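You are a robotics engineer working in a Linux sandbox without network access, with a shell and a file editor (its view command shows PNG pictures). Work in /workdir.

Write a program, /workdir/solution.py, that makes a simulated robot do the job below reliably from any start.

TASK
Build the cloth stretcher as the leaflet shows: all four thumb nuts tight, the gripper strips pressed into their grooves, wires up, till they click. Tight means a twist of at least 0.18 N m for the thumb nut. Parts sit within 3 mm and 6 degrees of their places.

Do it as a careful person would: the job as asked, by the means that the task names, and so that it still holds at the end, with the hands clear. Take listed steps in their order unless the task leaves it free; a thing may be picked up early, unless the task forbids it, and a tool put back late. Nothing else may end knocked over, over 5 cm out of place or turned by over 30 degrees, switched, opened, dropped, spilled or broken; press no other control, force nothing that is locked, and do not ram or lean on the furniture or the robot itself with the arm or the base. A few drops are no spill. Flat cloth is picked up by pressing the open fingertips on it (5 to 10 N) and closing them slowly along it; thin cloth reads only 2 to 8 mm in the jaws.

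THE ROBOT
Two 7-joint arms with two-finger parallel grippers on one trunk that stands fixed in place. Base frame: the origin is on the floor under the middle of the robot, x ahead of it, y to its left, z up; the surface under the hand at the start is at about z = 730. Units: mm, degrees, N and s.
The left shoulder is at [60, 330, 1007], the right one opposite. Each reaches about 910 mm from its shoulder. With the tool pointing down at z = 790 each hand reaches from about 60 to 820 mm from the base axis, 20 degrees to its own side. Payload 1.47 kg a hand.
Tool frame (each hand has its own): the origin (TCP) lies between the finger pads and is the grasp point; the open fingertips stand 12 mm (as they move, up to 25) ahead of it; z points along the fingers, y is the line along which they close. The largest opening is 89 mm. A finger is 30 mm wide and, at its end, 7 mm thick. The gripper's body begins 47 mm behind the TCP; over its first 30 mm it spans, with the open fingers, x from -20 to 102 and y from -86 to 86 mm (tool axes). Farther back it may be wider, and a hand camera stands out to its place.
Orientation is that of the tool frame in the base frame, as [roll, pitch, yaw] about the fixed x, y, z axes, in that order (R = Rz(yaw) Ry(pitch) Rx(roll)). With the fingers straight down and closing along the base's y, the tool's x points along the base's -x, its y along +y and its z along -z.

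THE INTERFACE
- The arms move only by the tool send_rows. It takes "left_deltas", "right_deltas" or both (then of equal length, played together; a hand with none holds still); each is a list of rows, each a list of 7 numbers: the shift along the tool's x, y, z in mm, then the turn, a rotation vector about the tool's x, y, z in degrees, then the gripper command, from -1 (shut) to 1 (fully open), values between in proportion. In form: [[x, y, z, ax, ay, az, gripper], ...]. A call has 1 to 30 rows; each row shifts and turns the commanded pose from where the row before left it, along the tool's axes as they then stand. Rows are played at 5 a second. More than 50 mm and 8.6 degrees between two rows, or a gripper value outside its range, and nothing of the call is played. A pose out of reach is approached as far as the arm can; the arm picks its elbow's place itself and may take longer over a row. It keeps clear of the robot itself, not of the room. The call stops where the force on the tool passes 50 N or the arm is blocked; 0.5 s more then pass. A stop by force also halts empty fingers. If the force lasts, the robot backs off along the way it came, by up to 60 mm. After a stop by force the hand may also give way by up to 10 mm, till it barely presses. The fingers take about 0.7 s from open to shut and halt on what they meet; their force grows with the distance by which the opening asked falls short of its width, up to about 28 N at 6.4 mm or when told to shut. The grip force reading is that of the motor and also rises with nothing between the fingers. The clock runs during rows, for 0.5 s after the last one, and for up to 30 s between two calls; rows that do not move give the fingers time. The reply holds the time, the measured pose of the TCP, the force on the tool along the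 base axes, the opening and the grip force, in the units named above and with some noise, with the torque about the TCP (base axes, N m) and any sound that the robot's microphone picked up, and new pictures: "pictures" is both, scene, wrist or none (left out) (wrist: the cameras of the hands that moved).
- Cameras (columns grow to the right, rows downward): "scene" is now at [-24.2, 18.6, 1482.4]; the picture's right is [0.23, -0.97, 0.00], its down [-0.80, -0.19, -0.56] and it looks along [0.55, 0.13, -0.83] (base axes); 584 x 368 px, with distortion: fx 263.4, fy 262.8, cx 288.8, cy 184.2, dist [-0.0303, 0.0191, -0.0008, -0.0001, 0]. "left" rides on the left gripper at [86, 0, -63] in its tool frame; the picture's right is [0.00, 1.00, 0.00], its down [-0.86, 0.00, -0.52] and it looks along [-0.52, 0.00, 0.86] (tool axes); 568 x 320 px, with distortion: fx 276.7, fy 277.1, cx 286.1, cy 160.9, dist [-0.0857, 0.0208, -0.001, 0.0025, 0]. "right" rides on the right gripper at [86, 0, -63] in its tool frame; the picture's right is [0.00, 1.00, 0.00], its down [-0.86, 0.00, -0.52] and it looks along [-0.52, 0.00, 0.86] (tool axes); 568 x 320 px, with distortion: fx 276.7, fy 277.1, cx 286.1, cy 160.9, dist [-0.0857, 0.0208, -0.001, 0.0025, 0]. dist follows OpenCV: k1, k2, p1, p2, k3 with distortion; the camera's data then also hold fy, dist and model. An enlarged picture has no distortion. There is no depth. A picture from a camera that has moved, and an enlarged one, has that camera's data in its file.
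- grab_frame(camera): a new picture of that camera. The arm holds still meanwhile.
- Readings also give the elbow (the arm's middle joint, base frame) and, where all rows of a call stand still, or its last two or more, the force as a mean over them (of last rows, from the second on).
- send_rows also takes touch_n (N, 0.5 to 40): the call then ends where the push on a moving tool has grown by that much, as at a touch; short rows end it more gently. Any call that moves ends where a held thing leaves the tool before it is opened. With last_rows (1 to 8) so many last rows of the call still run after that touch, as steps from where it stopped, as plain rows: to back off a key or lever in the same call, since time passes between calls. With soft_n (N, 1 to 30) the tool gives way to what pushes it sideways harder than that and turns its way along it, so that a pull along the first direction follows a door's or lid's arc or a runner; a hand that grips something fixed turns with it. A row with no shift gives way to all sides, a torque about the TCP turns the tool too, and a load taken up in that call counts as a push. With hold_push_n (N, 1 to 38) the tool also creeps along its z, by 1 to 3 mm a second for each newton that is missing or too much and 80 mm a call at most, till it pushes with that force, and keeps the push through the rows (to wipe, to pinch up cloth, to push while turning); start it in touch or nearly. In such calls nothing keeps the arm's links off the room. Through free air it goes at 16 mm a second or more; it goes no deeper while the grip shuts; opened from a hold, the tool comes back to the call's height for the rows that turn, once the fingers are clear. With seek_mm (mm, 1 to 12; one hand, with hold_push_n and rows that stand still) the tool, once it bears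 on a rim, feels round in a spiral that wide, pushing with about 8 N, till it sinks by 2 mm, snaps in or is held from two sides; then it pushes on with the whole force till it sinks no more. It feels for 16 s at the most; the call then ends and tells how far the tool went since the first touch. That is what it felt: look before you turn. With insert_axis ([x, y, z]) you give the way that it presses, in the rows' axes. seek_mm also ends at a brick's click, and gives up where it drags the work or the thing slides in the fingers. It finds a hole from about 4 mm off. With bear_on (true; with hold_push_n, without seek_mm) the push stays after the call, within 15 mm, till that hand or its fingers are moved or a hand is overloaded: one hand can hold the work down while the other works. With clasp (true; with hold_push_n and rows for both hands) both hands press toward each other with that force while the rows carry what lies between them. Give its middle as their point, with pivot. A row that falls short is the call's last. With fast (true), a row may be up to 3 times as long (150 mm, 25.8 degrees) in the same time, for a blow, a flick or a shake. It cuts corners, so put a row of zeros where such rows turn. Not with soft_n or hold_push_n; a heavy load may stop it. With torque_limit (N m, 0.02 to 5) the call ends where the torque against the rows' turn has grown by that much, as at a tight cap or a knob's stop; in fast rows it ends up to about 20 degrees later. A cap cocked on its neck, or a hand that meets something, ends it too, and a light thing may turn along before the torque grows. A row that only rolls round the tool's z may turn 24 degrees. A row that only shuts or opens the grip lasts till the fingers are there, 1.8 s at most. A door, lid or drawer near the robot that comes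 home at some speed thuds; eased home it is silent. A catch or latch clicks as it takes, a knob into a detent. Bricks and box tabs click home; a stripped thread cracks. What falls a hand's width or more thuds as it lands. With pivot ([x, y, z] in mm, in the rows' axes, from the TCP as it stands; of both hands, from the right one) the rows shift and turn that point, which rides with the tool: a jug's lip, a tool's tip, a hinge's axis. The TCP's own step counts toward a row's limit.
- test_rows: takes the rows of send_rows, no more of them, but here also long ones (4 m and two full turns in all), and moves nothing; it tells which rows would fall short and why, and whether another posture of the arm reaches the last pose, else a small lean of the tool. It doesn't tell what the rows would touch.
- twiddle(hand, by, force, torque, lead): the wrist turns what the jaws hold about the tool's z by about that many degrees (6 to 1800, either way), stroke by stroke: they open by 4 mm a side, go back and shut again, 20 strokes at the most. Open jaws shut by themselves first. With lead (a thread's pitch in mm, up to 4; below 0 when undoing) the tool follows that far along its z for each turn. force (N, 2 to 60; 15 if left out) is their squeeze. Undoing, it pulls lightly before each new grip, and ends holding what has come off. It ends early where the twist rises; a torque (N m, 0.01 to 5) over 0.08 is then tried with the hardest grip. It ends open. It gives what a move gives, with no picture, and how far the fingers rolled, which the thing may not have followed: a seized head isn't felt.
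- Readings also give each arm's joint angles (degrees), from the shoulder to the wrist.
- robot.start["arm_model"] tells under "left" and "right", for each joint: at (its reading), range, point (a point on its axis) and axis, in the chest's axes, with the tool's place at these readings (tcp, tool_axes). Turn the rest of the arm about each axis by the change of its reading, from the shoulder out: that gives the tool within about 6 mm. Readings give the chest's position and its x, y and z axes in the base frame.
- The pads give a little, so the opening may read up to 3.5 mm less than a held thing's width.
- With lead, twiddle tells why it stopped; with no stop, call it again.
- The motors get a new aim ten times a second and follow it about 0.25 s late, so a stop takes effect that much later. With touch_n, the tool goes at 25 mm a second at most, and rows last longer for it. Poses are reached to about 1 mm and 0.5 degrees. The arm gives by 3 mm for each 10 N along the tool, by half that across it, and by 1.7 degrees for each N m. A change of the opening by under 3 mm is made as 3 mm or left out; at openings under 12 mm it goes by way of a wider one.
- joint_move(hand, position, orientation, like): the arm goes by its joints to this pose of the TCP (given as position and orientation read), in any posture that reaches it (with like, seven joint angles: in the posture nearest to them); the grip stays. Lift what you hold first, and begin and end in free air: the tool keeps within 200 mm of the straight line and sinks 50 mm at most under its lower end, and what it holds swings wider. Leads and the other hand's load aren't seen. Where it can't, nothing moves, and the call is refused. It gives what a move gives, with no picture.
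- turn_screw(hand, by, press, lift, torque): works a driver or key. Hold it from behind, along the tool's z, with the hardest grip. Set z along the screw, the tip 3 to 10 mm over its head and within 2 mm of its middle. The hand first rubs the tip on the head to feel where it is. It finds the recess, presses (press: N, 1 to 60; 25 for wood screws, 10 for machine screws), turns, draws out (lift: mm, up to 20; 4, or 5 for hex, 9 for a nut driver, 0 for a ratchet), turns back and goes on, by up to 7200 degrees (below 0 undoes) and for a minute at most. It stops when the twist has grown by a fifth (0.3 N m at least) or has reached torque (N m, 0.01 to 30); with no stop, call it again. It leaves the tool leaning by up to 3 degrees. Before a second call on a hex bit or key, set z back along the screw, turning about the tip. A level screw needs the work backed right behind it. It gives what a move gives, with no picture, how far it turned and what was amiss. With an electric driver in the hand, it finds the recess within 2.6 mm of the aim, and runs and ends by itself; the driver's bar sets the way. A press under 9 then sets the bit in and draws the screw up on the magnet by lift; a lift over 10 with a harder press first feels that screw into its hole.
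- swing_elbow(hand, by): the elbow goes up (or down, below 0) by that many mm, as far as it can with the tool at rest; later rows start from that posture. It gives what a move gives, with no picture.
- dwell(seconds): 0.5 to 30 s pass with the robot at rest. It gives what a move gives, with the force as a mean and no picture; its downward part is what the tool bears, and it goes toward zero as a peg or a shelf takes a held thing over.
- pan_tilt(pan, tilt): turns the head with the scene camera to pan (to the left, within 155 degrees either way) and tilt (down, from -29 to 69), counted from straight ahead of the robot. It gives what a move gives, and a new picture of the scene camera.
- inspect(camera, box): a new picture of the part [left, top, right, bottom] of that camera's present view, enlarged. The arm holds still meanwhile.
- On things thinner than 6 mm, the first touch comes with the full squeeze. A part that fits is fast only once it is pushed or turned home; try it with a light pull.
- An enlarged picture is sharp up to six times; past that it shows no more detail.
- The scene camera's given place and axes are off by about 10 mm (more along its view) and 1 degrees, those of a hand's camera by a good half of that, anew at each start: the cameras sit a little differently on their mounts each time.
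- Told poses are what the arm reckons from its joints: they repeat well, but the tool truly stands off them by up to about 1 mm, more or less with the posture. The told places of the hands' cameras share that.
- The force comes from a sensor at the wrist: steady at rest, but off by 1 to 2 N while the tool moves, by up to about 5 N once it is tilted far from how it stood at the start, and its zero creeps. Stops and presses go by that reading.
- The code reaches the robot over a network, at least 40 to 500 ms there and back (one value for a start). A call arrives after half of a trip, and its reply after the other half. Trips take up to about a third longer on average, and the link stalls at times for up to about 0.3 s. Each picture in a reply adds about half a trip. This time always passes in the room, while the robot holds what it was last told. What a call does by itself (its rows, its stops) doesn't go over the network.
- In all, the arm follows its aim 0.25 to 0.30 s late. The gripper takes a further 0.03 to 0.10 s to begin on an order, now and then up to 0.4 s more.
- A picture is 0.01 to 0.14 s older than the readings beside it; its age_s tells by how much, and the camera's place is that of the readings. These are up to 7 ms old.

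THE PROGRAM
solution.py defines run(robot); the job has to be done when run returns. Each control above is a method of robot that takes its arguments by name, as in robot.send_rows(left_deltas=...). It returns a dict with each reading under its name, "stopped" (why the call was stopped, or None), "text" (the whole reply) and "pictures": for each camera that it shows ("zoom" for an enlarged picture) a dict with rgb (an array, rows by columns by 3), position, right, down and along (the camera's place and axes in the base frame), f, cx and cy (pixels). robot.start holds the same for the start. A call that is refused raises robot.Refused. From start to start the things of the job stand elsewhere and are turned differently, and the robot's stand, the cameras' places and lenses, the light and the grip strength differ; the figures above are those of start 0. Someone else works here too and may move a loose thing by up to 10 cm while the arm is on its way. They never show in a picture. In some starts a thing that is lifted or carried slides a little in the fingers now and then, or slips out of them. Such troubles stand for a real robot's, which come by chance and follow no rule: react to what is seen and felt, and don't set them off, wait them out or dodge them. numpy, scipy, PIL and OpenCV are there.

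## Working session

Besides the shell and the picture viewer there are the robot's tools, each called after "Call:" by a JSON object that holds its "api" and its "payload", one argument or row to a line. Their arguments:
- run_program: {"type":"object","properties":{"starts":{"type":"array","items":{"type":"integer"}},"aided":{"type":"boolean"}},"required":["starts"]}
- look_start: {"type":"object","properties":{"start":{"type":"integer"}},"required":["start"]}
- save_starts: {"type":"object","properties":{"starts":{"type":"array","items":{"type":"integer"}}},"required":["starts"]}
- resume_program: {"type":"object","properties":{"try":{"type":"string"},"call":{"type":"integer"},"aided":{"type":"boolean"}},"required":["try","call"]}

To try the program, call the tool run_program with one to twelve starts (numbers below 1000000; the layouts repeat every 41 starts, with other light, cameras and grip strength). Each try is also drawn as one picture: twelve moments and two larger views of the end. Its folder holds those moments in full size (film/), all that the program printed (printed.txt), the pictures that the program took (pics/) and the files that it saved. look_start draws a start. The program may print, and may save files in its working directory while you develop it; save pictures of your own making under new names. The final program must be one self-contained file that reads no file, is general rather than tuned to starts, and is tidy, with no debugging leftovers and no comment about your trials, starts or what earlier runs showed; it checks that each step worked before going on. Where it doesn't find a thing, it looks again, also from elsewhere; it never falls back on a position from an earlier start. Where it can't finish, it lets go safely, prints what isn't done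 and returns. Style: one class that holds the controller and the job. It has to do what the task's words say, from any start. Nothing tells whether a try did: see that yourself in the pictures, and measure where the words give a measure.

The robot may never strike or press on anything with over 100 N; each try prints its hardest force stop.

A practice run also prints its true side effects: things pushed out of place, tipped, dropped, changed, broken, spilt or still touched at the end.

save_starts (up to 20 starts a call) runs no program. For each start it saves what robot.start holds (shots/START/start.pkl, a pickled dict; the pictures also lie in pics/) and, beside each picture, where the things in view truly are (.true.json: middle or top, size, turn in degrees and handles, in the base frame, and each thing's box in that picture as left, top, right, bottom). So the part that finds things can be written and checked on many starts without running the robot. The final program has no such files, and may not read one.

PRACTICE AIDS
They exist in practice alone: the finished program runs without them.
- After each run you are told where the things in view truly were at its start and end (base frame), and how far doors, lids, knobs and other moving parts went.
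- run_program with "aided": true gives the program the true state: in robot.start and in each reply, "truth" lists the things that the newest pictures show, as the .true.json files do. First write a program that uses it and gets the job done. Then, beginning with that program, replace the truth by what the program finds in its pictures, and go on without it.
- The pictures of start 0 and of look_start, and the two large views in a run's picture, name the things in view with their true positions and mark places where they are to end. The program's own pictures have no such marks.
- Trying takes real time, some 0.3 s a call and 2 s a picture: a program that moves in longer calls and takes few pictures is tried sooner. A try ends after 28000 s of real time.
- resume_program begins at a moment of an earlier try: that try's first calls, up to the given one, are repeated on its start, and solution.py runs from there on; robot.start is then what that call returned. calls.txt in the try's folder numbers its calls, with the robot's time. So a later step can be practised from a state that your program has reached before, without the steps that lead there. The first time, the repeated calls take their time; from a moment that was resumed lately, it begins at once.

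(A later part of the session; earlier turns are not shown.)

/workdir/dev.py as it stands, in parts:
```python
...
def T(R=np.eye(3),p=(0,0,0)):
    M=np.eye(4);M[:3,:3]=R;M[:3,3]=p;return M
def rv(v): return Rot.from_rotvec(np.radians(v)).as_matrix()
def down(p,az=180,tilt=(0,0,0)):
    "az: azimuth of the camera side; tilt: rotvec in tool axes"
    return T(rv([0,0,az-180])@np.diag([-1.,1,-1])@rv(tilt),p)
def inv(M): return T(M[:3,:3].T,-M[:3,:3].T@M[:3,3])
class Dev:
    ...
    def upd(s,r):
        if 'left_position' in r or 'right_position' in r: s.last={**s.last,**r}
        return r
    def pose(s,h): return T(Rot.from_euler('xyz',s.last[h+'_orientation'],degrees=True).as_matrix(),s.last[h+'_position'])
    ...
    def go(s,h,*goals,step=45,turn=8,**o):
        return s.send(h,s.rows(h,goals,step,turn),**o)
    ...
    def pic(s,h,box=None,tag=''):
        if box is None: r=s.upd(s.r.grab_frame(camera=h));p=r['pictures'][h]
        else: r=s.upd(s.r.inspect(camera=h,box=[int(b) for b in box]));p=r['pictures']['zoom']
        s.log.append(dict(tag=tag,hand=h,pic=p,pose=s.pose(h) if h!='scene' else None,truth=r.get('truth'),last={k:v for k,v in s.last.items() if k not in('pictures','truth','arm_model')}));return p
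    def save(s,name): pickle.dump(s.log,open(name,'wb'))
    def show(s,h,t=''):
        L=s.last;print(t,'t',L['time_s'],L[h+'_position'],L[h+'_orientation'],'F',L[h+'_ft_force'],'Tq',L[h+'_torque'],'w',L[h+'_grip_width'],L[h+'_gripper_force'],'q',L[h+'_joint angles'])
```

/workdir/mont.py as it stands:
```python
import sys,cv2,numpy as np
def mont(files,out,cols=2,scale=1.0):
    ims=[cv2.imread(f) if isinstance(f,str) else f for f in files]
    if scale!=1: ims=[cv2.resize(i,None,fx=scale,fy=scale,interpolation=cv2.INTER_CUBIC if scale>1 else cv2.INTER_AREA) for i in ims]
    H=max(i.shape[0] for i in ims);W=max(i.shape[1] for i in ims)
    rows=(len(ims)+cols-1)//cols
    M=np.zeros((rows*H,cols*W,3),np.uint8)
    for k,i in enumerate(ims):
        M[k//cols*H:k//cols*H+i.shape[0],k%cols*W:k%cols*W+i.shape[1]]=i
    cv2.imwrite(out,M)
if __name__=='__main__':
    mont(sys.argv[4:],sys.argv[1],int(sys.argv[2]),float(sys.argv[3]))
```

View /workdir/v/a.png

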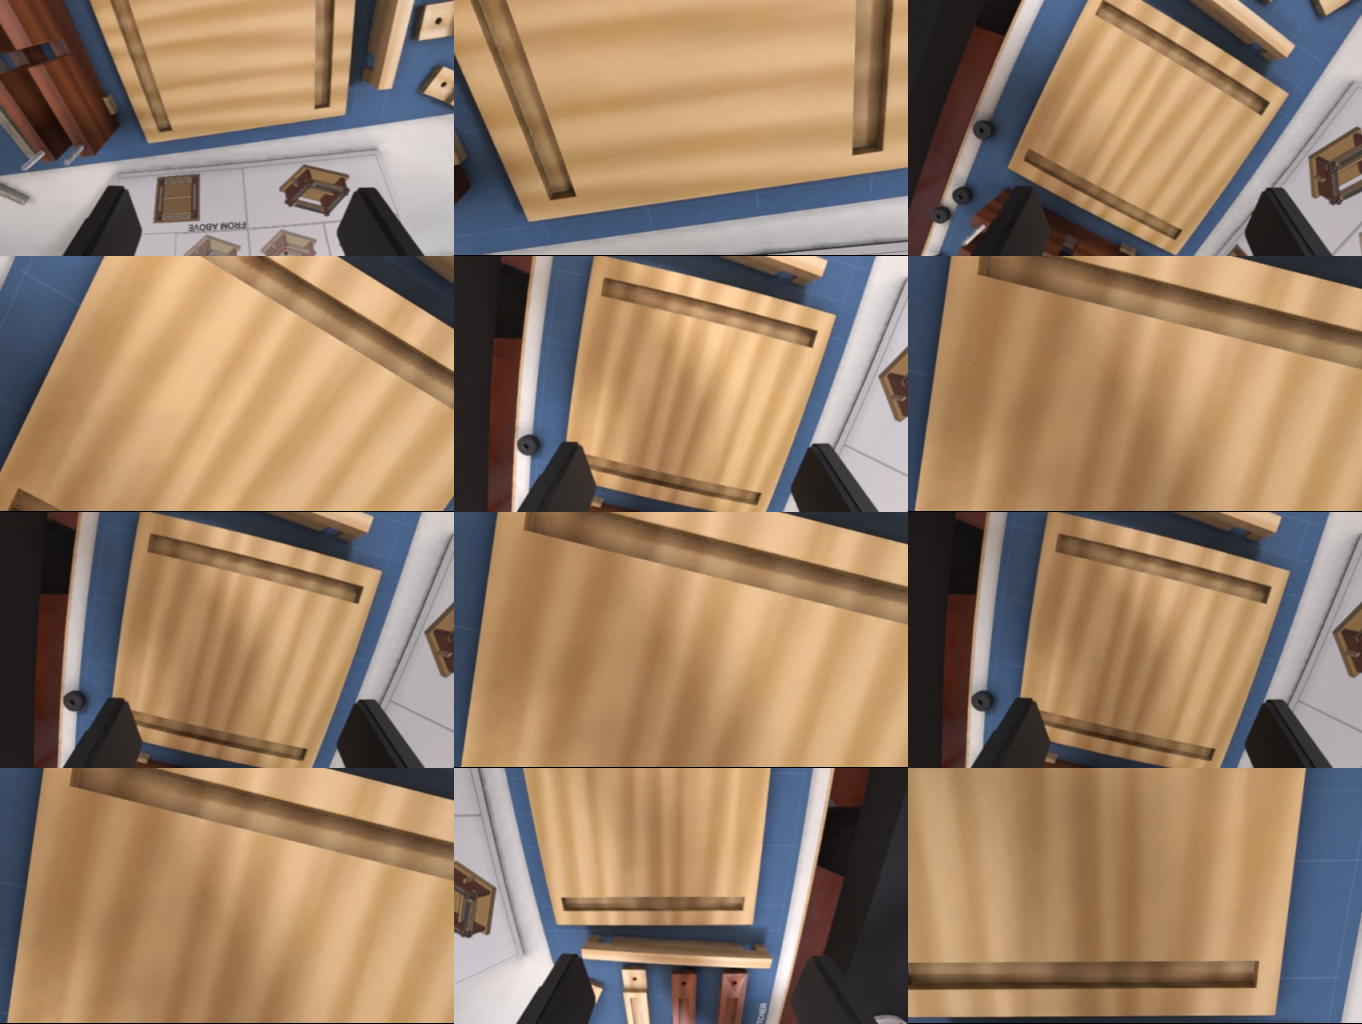

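```bash
cd /workdir; cat >> dev.py <<'E'
SH={'left':np.array([60,330,1007.]),'right':np.array([60,-330,1007.])}
CAM=T(np.array([[0,1,0],[-.857,0,-.515],[-.515,0,.857]]).T,[86,0,-63])
def wrap(a): return (a+180)%360-180
def look(tgt,dist,az,pitch):
    "tool pose whose camera axis hits tgt; pitch 0: tool vertical, 31: camera vertical"
    G=down([0,0,0],az,(0,pitch,0));C=G@CAM
    G[:3,3]=np.array(tgt)-C[:3,2]*dist-C[:3,3];return G
def euler(G): return [float(a) for a in Rot.from_matrix(G[:3,:3]).as_euler('xyz',degrees=True)]
def jm(d,h,G):
    v=G[:2,3]-SH[h][:2];phi=np.degrees(np.arctan2(v[1],v[0]));az=np.degrees(np.arctan2(G[1,0],G[0,0]))
    sg=1 if h=='left' else -1
    return d.upd(d.r.joint_move(hand=h,position=[float(a) for a in G[:3,3]],orientation=euler(G),like=[float(-sg*phi),0,0,110,0,70,float(sg*wrap(az-phi))]))
def boxat(d,h,X,zoom):
    c=inv(d.pose(h)@CAM)@np.r_[X,1];u=286+277*c[0]/c[2];v=161+277*c[1]/c[2]
    w,hh=568/zoom,320/zoom;l=np.clip(u-w/2,0,568-w);t=np.clip(v-hh/2,0,320-hh);return [l,t,l+w,t+hh]
E
cat > solution.py <<'E'
import sys,os,time
sys.path.insert(0,'/workdir')
from dev import *
def run(robot):
    t0=time.time()
    d=Dev(robot);L='left';R='right'
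    d.go(R,down([350,-450,1050],-170))
    r=jm(d,R,down([350,-500,1030],0));d.show(R)
    r=jm(d,L,down([420,150,1030],-30));d.show(L)
    def view(h,tgt,dist,az,pitch,tag,spots=(),zoom=3):
        G=look(tgt,dist,az,pitch);d.go(h,G);d.go(h,G);d.show(h,tag)
        d.pic(h,tag=tag)
        for X in spots: d.pic(h,boxat(d,h,X,zoom),tag=tag)
    cs=[[462+a,-60+b,756] for a in(-115,115) for b in (-105,105)]
    for az,pt,ds in((-150,20,320),(-90,10,320),(-20,31,300),(50,15,320),(90,31,380)): view(L,[462,-60,756],ds,az,pt,'base',cs)
    view(L,[431,111,756],260,90,-5,'brace',[[431-100,118,756],[531,104,756]])
    view(L,[431,111,756],260,-90,5,'brace',[[431-100,118,756],[531,104,756]])
    for az,pt in((-90,31),(-160,10),(0,0)): view(L,[460,268,750],240,az,pt,'rails',[[497,178,750],[497,358,750],[422,178,750],[422,358,750]])
    d.go(L,down([350,400,1050],0))
    for az,pt,ds in((150,20,340),(90,10,330),(20,31,320),(-50,15,340)): view(R,[462,-60,756],ds,az,pt,'base',cs) if az!=-50 else None
    for az,pt in((90,5),(0,25),(-90,5),(-150,20)): view(R,[452,-265,800],270,az,pt,'cheek',[[352,-265,840],[452,-265,820],[552,-265,840],[372,-265,745],[532,-265,745]])
    for az,pt in((0,31),(-90,0)):
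        view(R,[285,-413,745],190,az,pt,'nut',[[285,-413,745]],6)
    for az,pt in((0,31),(-90,0)):
        view(R,[521,-391,745],220,az,pt,'strip',[[471,-391,745],[571,-391,745]],4)
    view(R,[641,-540,738],250,-90,20,'strip2',[[641,-540,738]],2)
    d.save('log.pkl'); print(time.time()-t0)
E
```

```text
(no output)
```

Call:
{"api": "run_program", "payload": {
  "starts": [1],
  "aided": true
}}

```text
start 1: the program ran to its end; ended at 110 s after 145 calls; force stops 0; side effects: none; picture: runs/005_start1/film.png
truly, at the start (base frame, mm): side cheek middle [452.0, -238.0, 788.0], turned 0.0 degrees; side cheek middle [452.0, -292.0, 788.0], turned 0.0 degrees; brace middle [431.0, 111.0, 756.0], turned -4.0 degrees; cross rail middle [620.0, 286.0, 747.0], turned -117.0 degrees; cross rail middle [497.0, 268.0, 747.0], turned -90.0 degrees; side rail middle [422.0, 268.0, 747.0], turned -90.0 degrees; side rail middle [347.0, 268.0, 747.0], turned -90.0 degrees; thumb nut middle [279.0, -164.0, 745.0], turned 41.0 degrees; thumb nut middle [285.0, -413.0, 745.0], turned -169.0 degrees; thumb nut middle [285.0, -272.0, 745.0], turned 180.0 degrees; thumb nut middle [260.0, -331.0, 737.0], turned 75.0 degrees; gripper strip middle [457.0, -353.0, 746.0], turned -2.0 degrees; gripper strip middle [521.0, -391.0, 746.0], turned 2.0 degrees; gripper strip middle [641.0, -540.0, 738.0], turned -139.0 degrees; gripper strip middle [353.0, -551.0, 743.0], turned -75.0 degrees; stretcher base middle [462.0, -60.0, 747.0], turned -90.0 degrees
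truly, at the end (base frame, mm): side cheek middle [452.0, -238.0, 788.0], turned 0.0 degrees; side cheek middle [452.0, -292.0, 788.0], turned 0.0 degrees; brace middle [431.0, 111.0, 756.0], turned -4.0 degrees; cross rail middle [620.0, 286.0, 747.0], turned -117.0 degrees; cross rail middle [497.0, 268.0, 747.0], turned -90.0 degrees; side rail middle [422.0, 268.0, 747.0], turned -90.0 degrees; side rail middle [347.0, 268.0, 747.0], turned -90.0 degrees; thumb nut middle [279.0, -164.0, 745.0], turned 41.0 degrees; thumb nut middle [285.0, -413.0, 745.0], turned -169.0 degrees; thumb nut middle [285.0, -272.0, 745.0], turned 180.0 degrees; thumb nut middle [260.0, -331.0, 737.0], turned 75.0 degrees; gripper strip middle [457.0, -353.0, 746.0], turned -2.0 degrees; gripper strip middle [521.0, -391.0, 746.0], turned 2.0 degrees; gripper strip middle [641.0, -540.0, 738.0], turned -139.0 degrees; gripper strip middle [353.0, -551.0, 743.0], turned -75.0 degrees; thread reel middle [577.0, -640.0, 751.0], turned -90.0 degrees
 F [-0.2, 0.2, 0.0] Tq [-0.02, -0.03, 0.0] w 88.8 0.1 q [49.3, -3.1, -16.7, 129.3, 4.4, 50.7, -59.9]
rails t 43.1 [460.2, 309.1, 891.3] [179.9, -30.8, -90.0] F [0.0, -0.3, 0.0] Tq [0.03, 0.01, 0.0] w 88.8 0.0 q [43.2, -3.9, -54.3, 135.5, 32.5, 57.7, -121.2]
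rails t 47.2 [448.4, 263.7, 897.0] [179.8, -10.2, -159.7] F [0.0, 0.0, 0.1] Tq [0.01, -0.02, 0.01] w 88.8 0.0 q [50.2, -3.4, -42.4, 130.5, 2.7, 61.1, -153.3]
rails t 53.3 [497.6, 268.1, 892.8] [179.8, 0.0, -0.2] F [-0.5, 0.1, 0.0] Tq [-0.02, -0.07, 0.01] w 88.8 0.0 q [41.0, 0.2, -33.1, 129.7, 0.4, 50.1, 7.5]
base t 61.9 [457.7, -56.4, 1001.3] [179.9, -20.2, 150.0] F [0.3, -0.5, -0.4] Tq [0.09, 0.07, -0.01] w 88.8 0.0 q [15.7, 9.8, 11.7, 99.4, 15.1, 82.2, -126.1]
base t 65.7 [461.5, -15.7, 987.4] [-180.0, -9.7, 90.1] F [-0.1, -0.1, -0.2] Tq [0.02, 0.0, 0.0] w 88.8 0.1 q [22.1, 2.8, 13.0, 112.0, 8.5, 59.9, -58.9]
base t 70.6 [423.4, -73.5, 977.6] [180.0, -31.1, 20.0] F [-0.2, 0.2, -0.7] Tq [-0.01, -0.09, -0.02] w 88.8 0.0 q [9.9, -25.3, 28.1, 149.5, 5.3, 23.3, 14.4]
cheek t 76.3 [451.9, -228.4, 971.8] [-179.8, -4.7, 89.9] F [-0.2, -0.2, -0.2] Tq [0.02, -0.02, -0.01] w 88.8 0.1 q [22.7, -13.2, -9.9, 130.2, 2.7, 62.0, -78.1]
cheek t 81.0 [428.6, -264.6, 975.7] [179.9, -24.9, 0.1] F [-0.3, 0.3, -1.0] Tq [-0.06, -0.12, -0.02] w 88.8 0.0 q [0.1, -37.2, 12.0, 156.6, 4.2, 35.5, 8.3]
cheek t 85.6 [452.0, -302.6, 972.4] [180.0, -5.1, -89.7] F [-0.2, 0.0, -0.5] Tq [-0.02, -0.03, 0.0] w 88.8 0.1 q [-30.6, -17.6, 34.2, 131.0, 5.2, 64.0, 89.7]
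cheek t 89.5 [458.2, -260.8, 976.7] [179.9, -20.0, -150.1] F [0.2, -0.5, -0.4] Tq [0.06, 0.06, -0.02] w 88.8 0.1 q [-33.3, 4.2, 47.8, 110.2, -8.1, 86.4, 167.0]
nut t 95.2 [305.1, -371.0, 876.0] [-176.1, -28.7, -44.2] F [-0.2, 0.4, -0.6] Tq [-0.07, -0.07, -0.03] w 88.8 0.1 q [56.4, -104.7, -54.3, 181.2, -83.9, 103.9, 93.2]
nut t 98.3 [285.1, -425.0, 845.0] [179.8, -0.1, -89.7] F [0.1, 0.2, -0.7] Tq [-0.03, 0.02, 0.0] w 88.8 0.1 q [49.3, -95.7, -68.2, 162.8, -70.7, 102.0, 122.8]
strip t 102.4 [478.9, -390.6, 866.7] [-179.8, -31.0, 0.1] F [-0.2, 0.4, -0.7] Tq [-0.05, -0.1, -0.04] w 88.8 0.1 q [70.2, -96.0, -80.4, 153.7, -105.3, 76.9, 44.4]
strip t 106.7 [521.4, -418.0, 870.2] [-179.9, 0.0, -89.7] F [-0.2, 0.2, -0.4] Tq [-0.03, -0.03, 0.0] w 88.8 0.2 q [98.1, -86.1, -75.7, 118.6, -79.6, 100.5, 127.9]
strip2 t 109.3 [640.6, -528.9, 895.2] [-179.8, -20.5, -90.1] F [-0.1, 0.0, -0.2] Tq [-0.01, -0.02, 0.01] w 88.8 0.1 q [116.7, -74.0, -86.1, 88.8, -92.8, 102.8, 113.9]
46.82760500907898
```

```bash
cd /workdir; cat > show.py <<'E'
import pickle,sys,cv2,numpy as np
from mont import mont
def show(f,idx,cols=3,scale=.8,out='v/a.png'):
    L=pickle.load(open(f,'rb'));ims=[]
    for i in idx:
        im=np.ascontiguousarray(L[i]['pic']['rgb'][...,::-1]);cv2.putText(im,f"{i} {L[i]['tag']}",(3,14),0,.5,(0,255,255),1);ims.append(im)
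    mont(ims,out,cols,scale)
if __name__=='__main__':
    show(sys.argv[1],eval(sys.argv[2]),int(sys.argv[3]),float(sys.argv[4]))
E
python3 -c "
import pickle
L=pickle.load(open('runs/005_start1/log.pkl','rb'));print([(i,l['tag']) for i,l in enumerate(L) if 'dist' in l['pic']])"
python3 show.py runs/005_start1/log.pkl "[25,26,27,31,32,34,36,37,39,41,42,44]" 3 0.85
```

```text
[(0, 'base'), (5, 'base'), (10, 'base'), (15, 'base'), (20, 'base'), (25, 'brace'), (28, 'brace'), (31, 'rails'), (36, 'rails'), (41, 'rails'), (46, 'base'), (51, 'base'), (56, 'base'), (61, 'cheek'), (67, 'cheek'), (73, 'cheek'), (79, 'cheek'), (85, 'nut'), (87, 'nut'), (89, 'strip'), (92, 'strip'), (95, 'strip2')]
```

View /workdir/v/a.png

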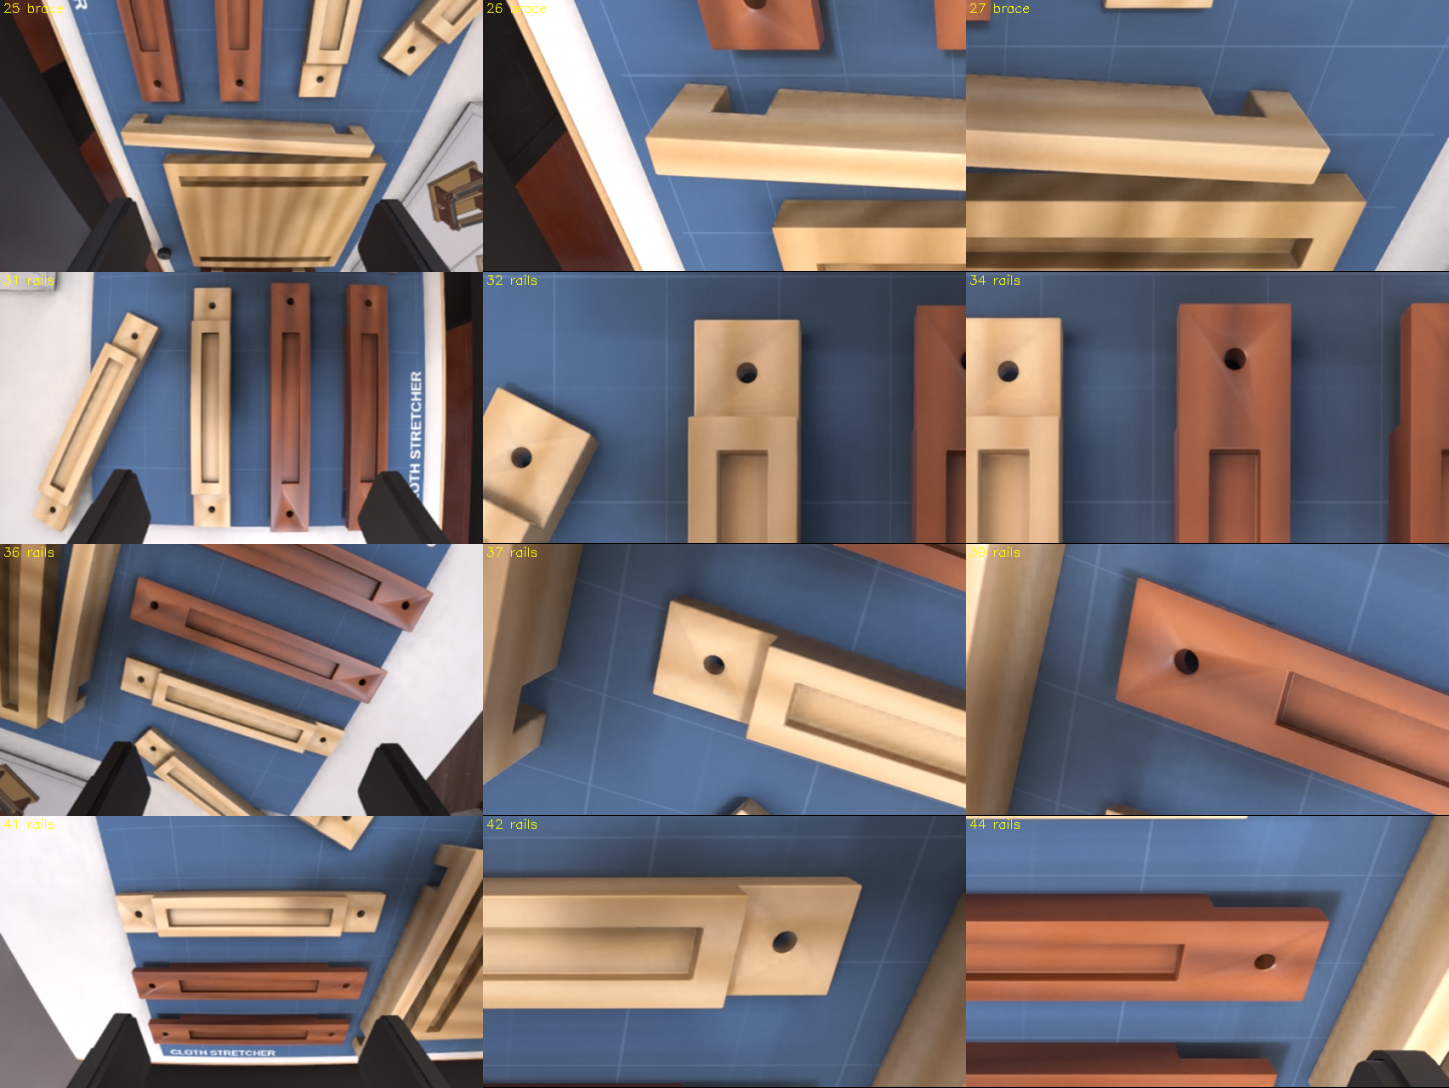

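```bash
cd /workdir; python3 show.py runs/005_start1/log.pkl "[61,62,63,65,67,69,86,88,90,93,95,96]" 3 0.85
```

```text
(no output)
```

View /workdir/v/a.png

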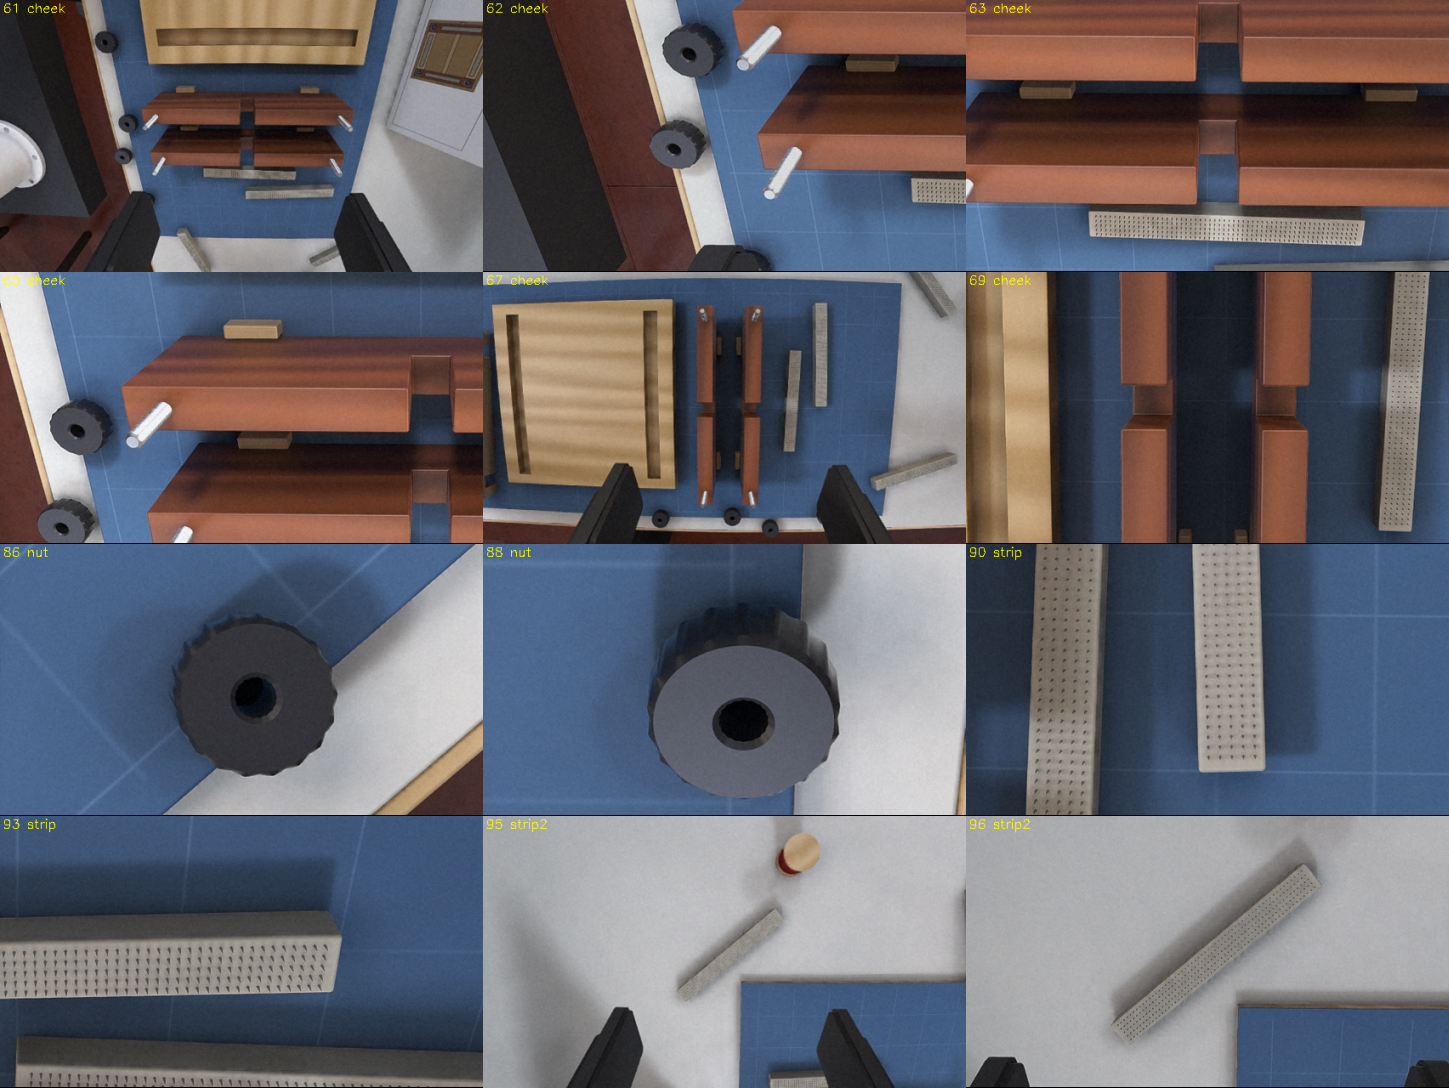

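```bash
cd /workdir; cat > vis0.py <<'E'
"""offline geometry measurement"""
import numpy as np, cv2, pickle
from scipy.spatial.transform import Rotation as Rot
from scipy.optimize import least_squares
from dev import T,rv,inv
np.set_printoptions(precision=2,suppress=True,linewidth=170)
def told(p):
    R=np.array([p['right'],p['down'],p['along']]).T
    U,_,V=np.linalg.svd(R);return T(U@V,p['position'])
def proj(p,P,off=0.):
    x=P[:,:2]/P[:,2:]
    if 'dist' in p:
        k1,k2,p1,p2,k3=p['dist'];r2=(x**2).sum(1);g=1+k1*r2+k2*r2*r2;a,b=x.T
        x=np.c_[a*g+2*p1*a*b+p2*(r2+2*a*a),b*g+p1*(r2+2*b*b)+2*p2*a*b]
    return x*[p['f'],p.get('fy',p['f'])]+[p['cx']+off,p['cy']+off]
def X(v): return T(rv(v[3:]),v[:3])
def ap(M,P): return P@M[:3,:3].T+M[:3,3]
def rect(x,y,z): return [((-x,-y,z),(x,-y,z)),((-x,y,z),(x,y,z)),((-x,-y,z),(-x,y,z)),((x,-y,z),(x,y,z))]
def shift(E,d): return [(np.add(a,d),np.add(b,d)) for a,b in E]
def ring(c,r,n=12):
    a=np.linspace(0,2*np.pi,n+1);r=r/np.cos(np.pi/n)*0.99;P=np.c_[r*np.cos(a),r*np.sin(a),0*a]+c;return list(zip(P[:-1],P[1:]))
def samples(E,ns):
    P=[];D=[];I=[]
    for i,((a,b),n) in enumerate(zip(E,ns)):
        a=np.array(a,float);b=np.array(b,float);t=(np.arange(n)+1)/(n+1)
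        P.append(a+t[:,None]*(b-a));D.append(np.tile((b-a)/np.linalg.norm(b-a),(n,1)));I+= [i]*n
    return np.vstack(P),np.vstack(D),np.array(I)
def hidden(P,c,B):
    d=c-P;d=np.where(abs(d)<1e-9,1e-9,d);B=np.array(B,float);lo=B[:,0]+.15;hi=B[:,1]-.15
    t0=(lo[None]-P[:,None])/d[:,None];t1=(hi[None]-P[:,None])/d[:,None]
    a=np.minimum(t0,t1).max(2);b=np.maximum(t0,t1).min(2);return ((a<b)&(b>0)&(a<1)).any(1)
def search(p,uv,n,R,sig):
    im=cv2.GaussianBlur(p['rgb'].astype(np.float32),(0,0),max(.7,R/20))
    step=max(.5,R/24);s=np.arange(-R,R+step/2,step);t=np.c_[-n[:,1],n[:,0]];pr=0
    for k in(-2,0,2):
        q=(uv+k*t)[:,None]+s[None,:,None]*n[:,None]
        pr=pr+cv2.remap(im,q[...,0].astype('f4'),q[...,1].astype('f4'),cv2.INTER_CUBIC,borderMode=cv2.BORDER_REPLICATE)/3
    g=np.linalg.norm(pr[:,2:]-pr[:,:-2],axis=2)/(2*step);s=s[1:-1]
    pk=np.zeros_like(g,bool);pk[:,1:-1]=(g[:,1:-1]>=g[:,2:])&(g[:,1:-1]>g[:,:-2])
    k=np.argmax(pk*g*np.exp(-.5*(s/sig)**2),1).clip(1,len(s)-2);i=np.arange(len(k))
    a,b,c=g[i,k-1],g[i,k],g[i,k+1];o=s[k]+step*np.clip(.5*(a-c)/(a-2*b+c-1e-9),-1,1)
    return o,b
def fit(views,model,par,pose,mount,free_mount=False,reach=(6,3,1.5,.8,.6),flat=True,off=0.,ps=3,vs=(.4,.08),verbose=True):
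    names=list(par);x0=np.array([par[k] for k in names],float)
    E,B=model(**par);ns=[int(np.clip(np.linalg.norm(np.subtract(a,b))/3,1 if np.linalg.norm(np.subtract(a,b))<4 else 5,50)) for a,b in E]
    hands=sorted({v['hand'] for v in views});nv=len(views)
    z=np.zeros(len(x0)+6+12+6*nv)
    def un(z):
        k=len(x0);pa=dict(zip(names,x0+z[:k]));po=pose@X(z[k:k+6])
        mo={h:mount[h]@X(z[k+6+6*i:k+12+6*i]) for i,h in enumerate(('left','right'))}
        return pa,po,mo,[told(v['pic'])@mo[v['hand']]@X(z[k+18+6*i:k+24+6*i]) for i,v in enumerate(views)]
    sg=np.r_[[ps]*len(x0),[20,20,.3,.05,.05,5] if flat else [20,20,20,5,5,5],([8,8,8,1,1,1] if free_mount else [1e-3]*6)*2,([vs[0]]*3+[vs[1]]*3)*nv]
    for R in reach:
        pa,po,mo,C=un(z);E,B=model(**pa);P,D,I=samples(E,ns);obs=[]
        for v,c in zip(views,C):
            p=v['pic'];M=inv(c)@po;Pc=ap(M,P);uv=proj(p,Pc,off);H,W=p['rgb'].shape[:2]
            ok=(Pc[:,2]>20)&(abs(Pc[:,0]/Pc[:,2])<1.3)&(uv[:,0]>4)&(uv[:,0]<W-5)&(uv[:,1]>4)&(uv[:,1]<H-5)&~hidden(P,inv(M)[:3,3],B)
            j=np.flatnonzero(ok)
            if len(j)<5: obs.append(None);continue
            t=proj(p,ap(M,P[j]+.3*D[j]),off)-uv[j];t/=np.linalg.norm(t,axis=1)[:,None];n=np.c_[t[:,1],-t[:,0]]
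            sc=p['f']/np.median(Pc[j,2]);o,g=search(p,uv[j],n,max(4,R*sc*1.5),max(1.5,R*sc*.6))
            obs.append((j,uv[j]+o[:,None]*n,n,np.clip((g-1)/6,0,1)**.5/(1+.5*sc),sc))
        def res(z):
            pa,po,mo,C=un(z);P=samples(model(**pa)[0],ns)[0];r=[]
            for v,c,o in zip(views,C,obs):
                if o is None: continue
                j,q,n,w,sc=o;e=((proj(v['pic'],ap(inv(c)@po,P[j]),off)-q)*n).sum(1);k=max(R*.3*sc,.7)
                r.append(w*np.sign(e)*k*np.sqrt(np.log1p((e/k)**2)))
            return np.r_[np.concatenate(r),z/sg]
        s=least_squares(res,z,x_scale=sg,max_nfev=4);z=s.x
    pa,po,mo,C=un(z)
    if verbose:
        print('cost',round(s.cost,1),'n',len(s.fun),{k:round(float(v),2) for k,v in pa.items()},'pose',po[:3,3],Rot.from_matrix(po[:3,:3]).as_euler('xyz',degrees=True))
        if free_mount: print({h:np.r_[m[:3,3],np.degrees(Rot.from_matrix(m[:3,:3]).as_rotvec())] for h,m in mo.items()})
        print('view rms',z[len(x0)+18:].reshape(-1,6).std(0))
    ims=[]
    E,B=model(**pa);P,D,I=samples(E,[4*n for n in ns])
    for v,c in zip(views,C):
        M=inv(c)@po;im=np.ascontiguousarray(v['pic']['rgb'][...,::-1]);Pc=ap(M,P);k=~hidden(P,inv(M)[:3,3],B)&(Pc[:,2]>20)&(abs(Pc[:,0]/Pc[:,2])<1.3)
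        for u in proj(v['pic'],Pc[k],off):
            if 0<=u[0]<im.shape[1]-1 and 0<=u[1]<im.shape[0]-1: im[int(u[1]+.5),int(u[0]+.5)]=(0,255,0)
        ims.append(im)
    return pa,po,mo,ims
def base(h,sl,sw,sy):
    E=rect(h,h,0)
    for s in(-1,1): E+=shift(rect(sl,sw,0),(0,s*sy,0))
    return E,[((-1,-1,-9),(1,1,-8))]
E
cat > g1.py <<'E'
from vis0 import *
from mont import mont
import json
L=pickle.load(open('runs/005_start1/log.pkl','rb'))
Ms=np.array([inv(l['pose'])@told(l['pic']) for l in L]);print(Ms.mean(0).round(4).tolist(),Ms.std(0)[:3,3])
for s in range(4):
    st=pickle.load(open(f'shots/{s}/start.pkl','rb'))
    for h in('left','right'):
        M=inv(T(Rot.from_euler('xyz',st[h+'_orientation'],degrees=True).as_matrix(),st[h+'_position']))@told(st['pictures'][h]);print(M[:3,3],M[:3,2],end='|')
    print({k:v for k,v in st['pictures'][h].items() if k in('f','cx','cy','dist')})
print([(l['pic']['f'],l['pic']['cx'],l['pic']['cy'],l['pic']['rgb'].shape) for l in L[:5]])
V=[l for l in L if l['tag']=='base']
mo={'left':np.eye(4),'right':np.eye(4)}
V0=[v for v in V if 'dist' in v['pic']]
pa,po,mo,ims=fit(V0,base,dict(h=130,sl=116,sw=10,sy=100),T(p=[462,-60,756]),mo,True,reach=(12,8,5,3,1.5,1))
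for off in(0,-.5):
  for nm,VV in(('full',V0),('zoom',[v for v in V if 'dist' not in v['pic']])):
    print(off,nm);r=fit(VV,base,pa,po,mo,True,off=off,reach=(2,1,.6))
pickle.dump(r[2],open('mo1.pkl','wb'))
mont(r[3][:9],'v/a.png',3,.85)
E
time python3 g1.py
```

```text
[[0.0006, -0.8559, -0.5172, 86.3083], [1.0, 0.0006, 0.0002, 0.0826], [0.0002, -0.5172, 0.8559, -63.2532], [0.0, 0.0, 0.0, 1.0]] [0.55 0.51 0.33]
[ 86.41   0.09 -62.55] [-0.52 -0.    0.86]|[ 85.5   -0.15 -63.5 ] [-0.52 -0.    0.86]|{'f': 276.7, 'cx': 286.1, 'cy': 160.9, 'dist': array([-0.09,  0.02, -0.  ,  0.  ,  0.  ])}
[ 85.78   0.11 -62.8 ] [-0.52  0.    0.86]|[ 85.99  -0.8  -63.75] [-0.52  0.    0.86]|{'f': 276.7, 'cx': 286.1, 'cy': 160.9, 'dist': array([-0.09,  0.02, -0.  ,  0.  ,  0.  ])}
[ 86.2  -0.1 -63.1] [-0.52 -0.    0.86]|[ 87.8  -0.  -63.6] [-0.52 -0.    0.86]|{'f': 276.7, 'cx': 286.1, 'cy': 160.9, 'dist': array([-0.09,  0.02, -0.  ,  0.  ,  0.  ])}
[ 86.2    0.16 -63.  ] [-0.52 -0.    0.86]|[ 86.3    0.25 -63.4 ] [-0.52 -0.    0.86]|{'f': 276.7, 'cx': 286.1, 'cy': 160.9, 'dist': array([-0.09,  0.02, -0.  ,  0.  ,  0.  ])}
[(276.7, 286.1, 160.9, (320, 568, 3)), (781.1, 382.8, 474.6, (319, 568, 3)), (777.3, -101.0, 280.1, (319, 568, 3)), (768.6, 657.2, 41.4, (319, 568, 3)), (778.0, 209.9, -147.0, (319, 568, 3))]
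cost 16.6 n 3437 {'h': 130.82, 'sl': 116.09, 'sw': 9.47, 'sy': 100.54} pose [463.36 -59.96 756.03] [-0.   -0.04 -0.13]
{'left': array([-3.84,  0.31, 14.66, -0.08, -0.5 , -0.04]), 'right': array([-0.38, -2.15, -4.94, -0.02, -0.45, -0.21])}
view rms [0.09 0.11 0.09 0.03 0.02 0.04]
0 full
cost 13.1 n 3437 {'h': 130.64, 'sl': 115.93, 'sw': 9.45, 'sy': 100.4} pose [463.35 -59.95 756.05] [-0.01 -0.07 -0.09]
{'left': array([-3.86,  0.33, 15.07, -0.07, -0.5 , -0.07]), 'right': array([-0.48, -2.18, -4.51, -0.02, -0.43, -0.24])}
view rms [0.09 0.11 0.09 0.02 0.02 0.04]
0 zoom
cost 10.8 n 3172 {'h': 130.46, 'sl': 116.0, 'sw': 9.51, 'sy': 100.41} pose [463.42 -59.93 756.01] [ 0.   -0.06 -0.13]
{'left': array([-3.88,  0.14, 15.12, -0.06, -0.55, -0.03]), 'right': array([-0.75, -2.56, -4.27, -0.02, -0.44, -0.21])}
view rms [0.09 0.09 0.04 0.02 0.02 0.02]
-0.5 full
cost 13.2 n 3437 {'h': 130.64, 'sl': 115.92, 'sw': 9.46, 'sy': 100.4} pose [463.37 -59.96 756.05] [-0.   -0.07 -0.07]
{'left': array([-4.25,  0.01, 15.11, -0.03, -0.53, -0.09]), 'right': array([-0.88, -2.46, -4.48,  0.03, -0.46, -0.26])}
view rms [0.09 0.1  0.08 0.02 0.02 0.04]
-0.5 zoom
cost 10.7 n 3172 {'h': 130.46, 'sl': 116.01, 'sw': 9.51, 'sy': 100.41} pose [463.43 -59.93 756.01] [ 0.   -0.06 -0.13]
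{'left': array([-4.04, -0.02, 15.12, -0.05, -0.55, -0.03]), 'right': array([-0.94, -2.73, -4.26, -0.01, -0.45, -0.2 ])}
view rms [0.09 0.09 0.03 0.02 0.02 0.02]
real	0m15.940s
user	0m23.986s
sys	0m0.308s
```

```bash
cd /workdir; cat > g2.py <<'E'
from vis0 import *
from mont import mont
L=pickle.load(open('runs/005_start1/log.pkl','rb'))
mo=pickle.load(open('mo1.pkl','rb'))
V=[l for l in L if l['tag']=='base']
b=lambda sl,sw: base(130,sl,sw,100)
pa,po,mo,ims=fit(V,b,dict(sl=115.5,sw=9.5),T(p=[463,-60,756]),mo,True,off=0,reach=(2,1,.6),vs=(.15,.03))
pickle.dump(mo,open('mo2.pkl','wb'))
def prism(prof,y):
    E=[]
    for a,b in zip(prof,prof[1:]+prof[:1]):
        E+=[((a[0],s*y,a[1]),(b[0],s*y,b[1])) for s in(-1,1)]+[((a[0],-y,a[1]),(a[0],y,a[1]))]
    return E
def rail(up):
    def m(l,w,lap,lh,gl,gw,gd,hx,hr,H):
        if up: prof=[(-l,0),(l,0),(l,lh),(lap,lh),(lap,H),(-lap,H),(-lap,lh),(-l,lh)];B=[((-l,-w,0),(l,w,lh))];hz=lh
        else: prof=[(-l,H),(l,H),(l,lh),(lap,lh),(lap,0),(-lap,0),(-lap,lh),(-l,lh)];B=[((-l,-w,lh),(-lap+1,w,H)),((lap-1,-w,lh),(l,w,H))];hz=H
        B+=[((-lap,-w,0),(lap,w,H-gd)),((-lap,gw,0),(lap,w,H)),((-lap,-w,0),(lap,-gw,H)),((gl,-w,0),(lap,w,H)),((-lap,-w,0),(-gl,w,H))]
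        return prism(prof,w)+rect(gl,gw,H)+rect(gl,gw,H-gd)+ring((hx,0,hz),hr)+ring((-hx,0,hz),hr),B
    return m
out=[]
V=[l for l in L if l['tag']=='rails']
for up,x in((1,497),(0,422)):
    r=fit(V,rail(up),dict(l=118,w=18,lap=81.5,lh=9,gl=70.5,gw=8.5,gd=5,hx=100,hr=3.6,H=18),T(rv([0,0,90]),[x+1,268,738]),mo,reach=(3,2,1,.6,.4));out+=[r[3][i] for i in((6,11) if up else (8,13))]
def brace(l,w,H,a,b,nh):
    return prism([(-l,H),(l,H),(l,0),(b,0),(b,nh),(a,nh),(a,0),(-a,0),(-a,nh),(-b,nh),(-b,0),(-l,0)],w),[((-l,-w,nh),(l,w,H)),((-a,-w,0),(a,w,H)),((b,-w,0),(l,w,H)),((-l,-w,0),(-b,w,H))]
r=fit([l for l in L if l['tag']=='brace'],brace,dict(l=125,w=8,H=36,a=90.5,b=109.5,nh=18),T(rv([0,0,-4]),[432,111,738]),mo,reach=(4,3,2,1,.6,.4));out+=[r[3][1],r[3][5]]
def cheek(l,w,H,n,nz,sx,sz,sr):
    return prism([(-l,0),(l,0),(l,H),(n,H),(n,nz),(-n,nz),(-n,H),(-l,H)],w)+sum([ring((s*sx,0,sz),sr,8) for s in(-1,1)],[]),[((-l,-w,0),(l,w,nz)),((n,-w,0),(l,w,H)),((-l,-w,0),(-n,w,H)),((-l,-w-54,0),(l,w-54,H))]
V=[l for l in L if l['tag']=='cheek']
r=fit(V,cheek,dict(l=115,w=9,H=100,n=8.5,nz=64,sx=100,sz=130,sr=3),T(p=[453,-238,738]),mo,reach=(6,4,3,2,1,.6,.4));out+=[r[3][i] for i in(1,2,8,13,14,19)]
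mont(out,'v/a.png',3,.85)
E
time python3 g2.py
```

```text
cost 63.2 n 6585 {'sl': 115.53, 'sw': 9.46} pose [463.41 -59.94 756.  ] [ 0.01 -0.07 -0.28]
{'left': array([-3.63, -0.2 , 16.39, -0.13, -0.58,  0.11]), 'right': array([-0.6 , -2.52, -2.96, -0.02, -0.45, -0.05])}
view rms [0.07 0.07 0.03 0.02 0.02 0.01]
cost 30.9 n 3157 {'l': 118.07, 'w': 17.96, 'lap': 81.54, 'lh': 8.2, 'gl': 70.71, 'gw': 8.51, 'gd': 0.05, 'hx': 99.99, 'hr': 3.42, 'H': 17.19} pose [497.5  267.97 737.94] [-0.01 -0.02 89.64]
view rms [0.1  0.11 0.09 0.02 0.02 0.01]
cost 67.0 n 2518 {'l': 118.03, 'w': 17.99, 'lap': 81.47, 'lh': 8.77, 'gl': 70.81, 'gw': 8.45, 'gd': 4.38, 'hx': 100.04, 'hr': 3.41, 'H': 17.01} pose [422.34 268.43 737.98] [ 0.   -0.01 89.71]
view rms [0.11 0.1  0.05 0.02 0.02 0.01]
cost 8.4 n 975 {'l': 124.98, 'w': 7.89, 'H': 35.03, 'a': 90.55, 'b': 109.73, 'nh': 17.84} pose [431.95 111.54 738.05] [-0.01 -0.04 -4.2 ]
view rms [0.06 0.07 0.03 0.01 0.01 0.03]
cost 170.6 n 4077 {'l': 114.86, 'w': 7.17, 'H': 102.49, 'n': 8.06, 'nz': 67.64, 'sx': 97.94, 'sz': 131.1, 'sr': 2.17} pose [ 453.87 -240.51  737.98] [ 0.09 -0.01 -0.22]
view rms [0.16 0.12 0.1  0.03 0.02 0.01]
real	0m30.113s
user	0m42.840s
sys	0m0.243s
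```

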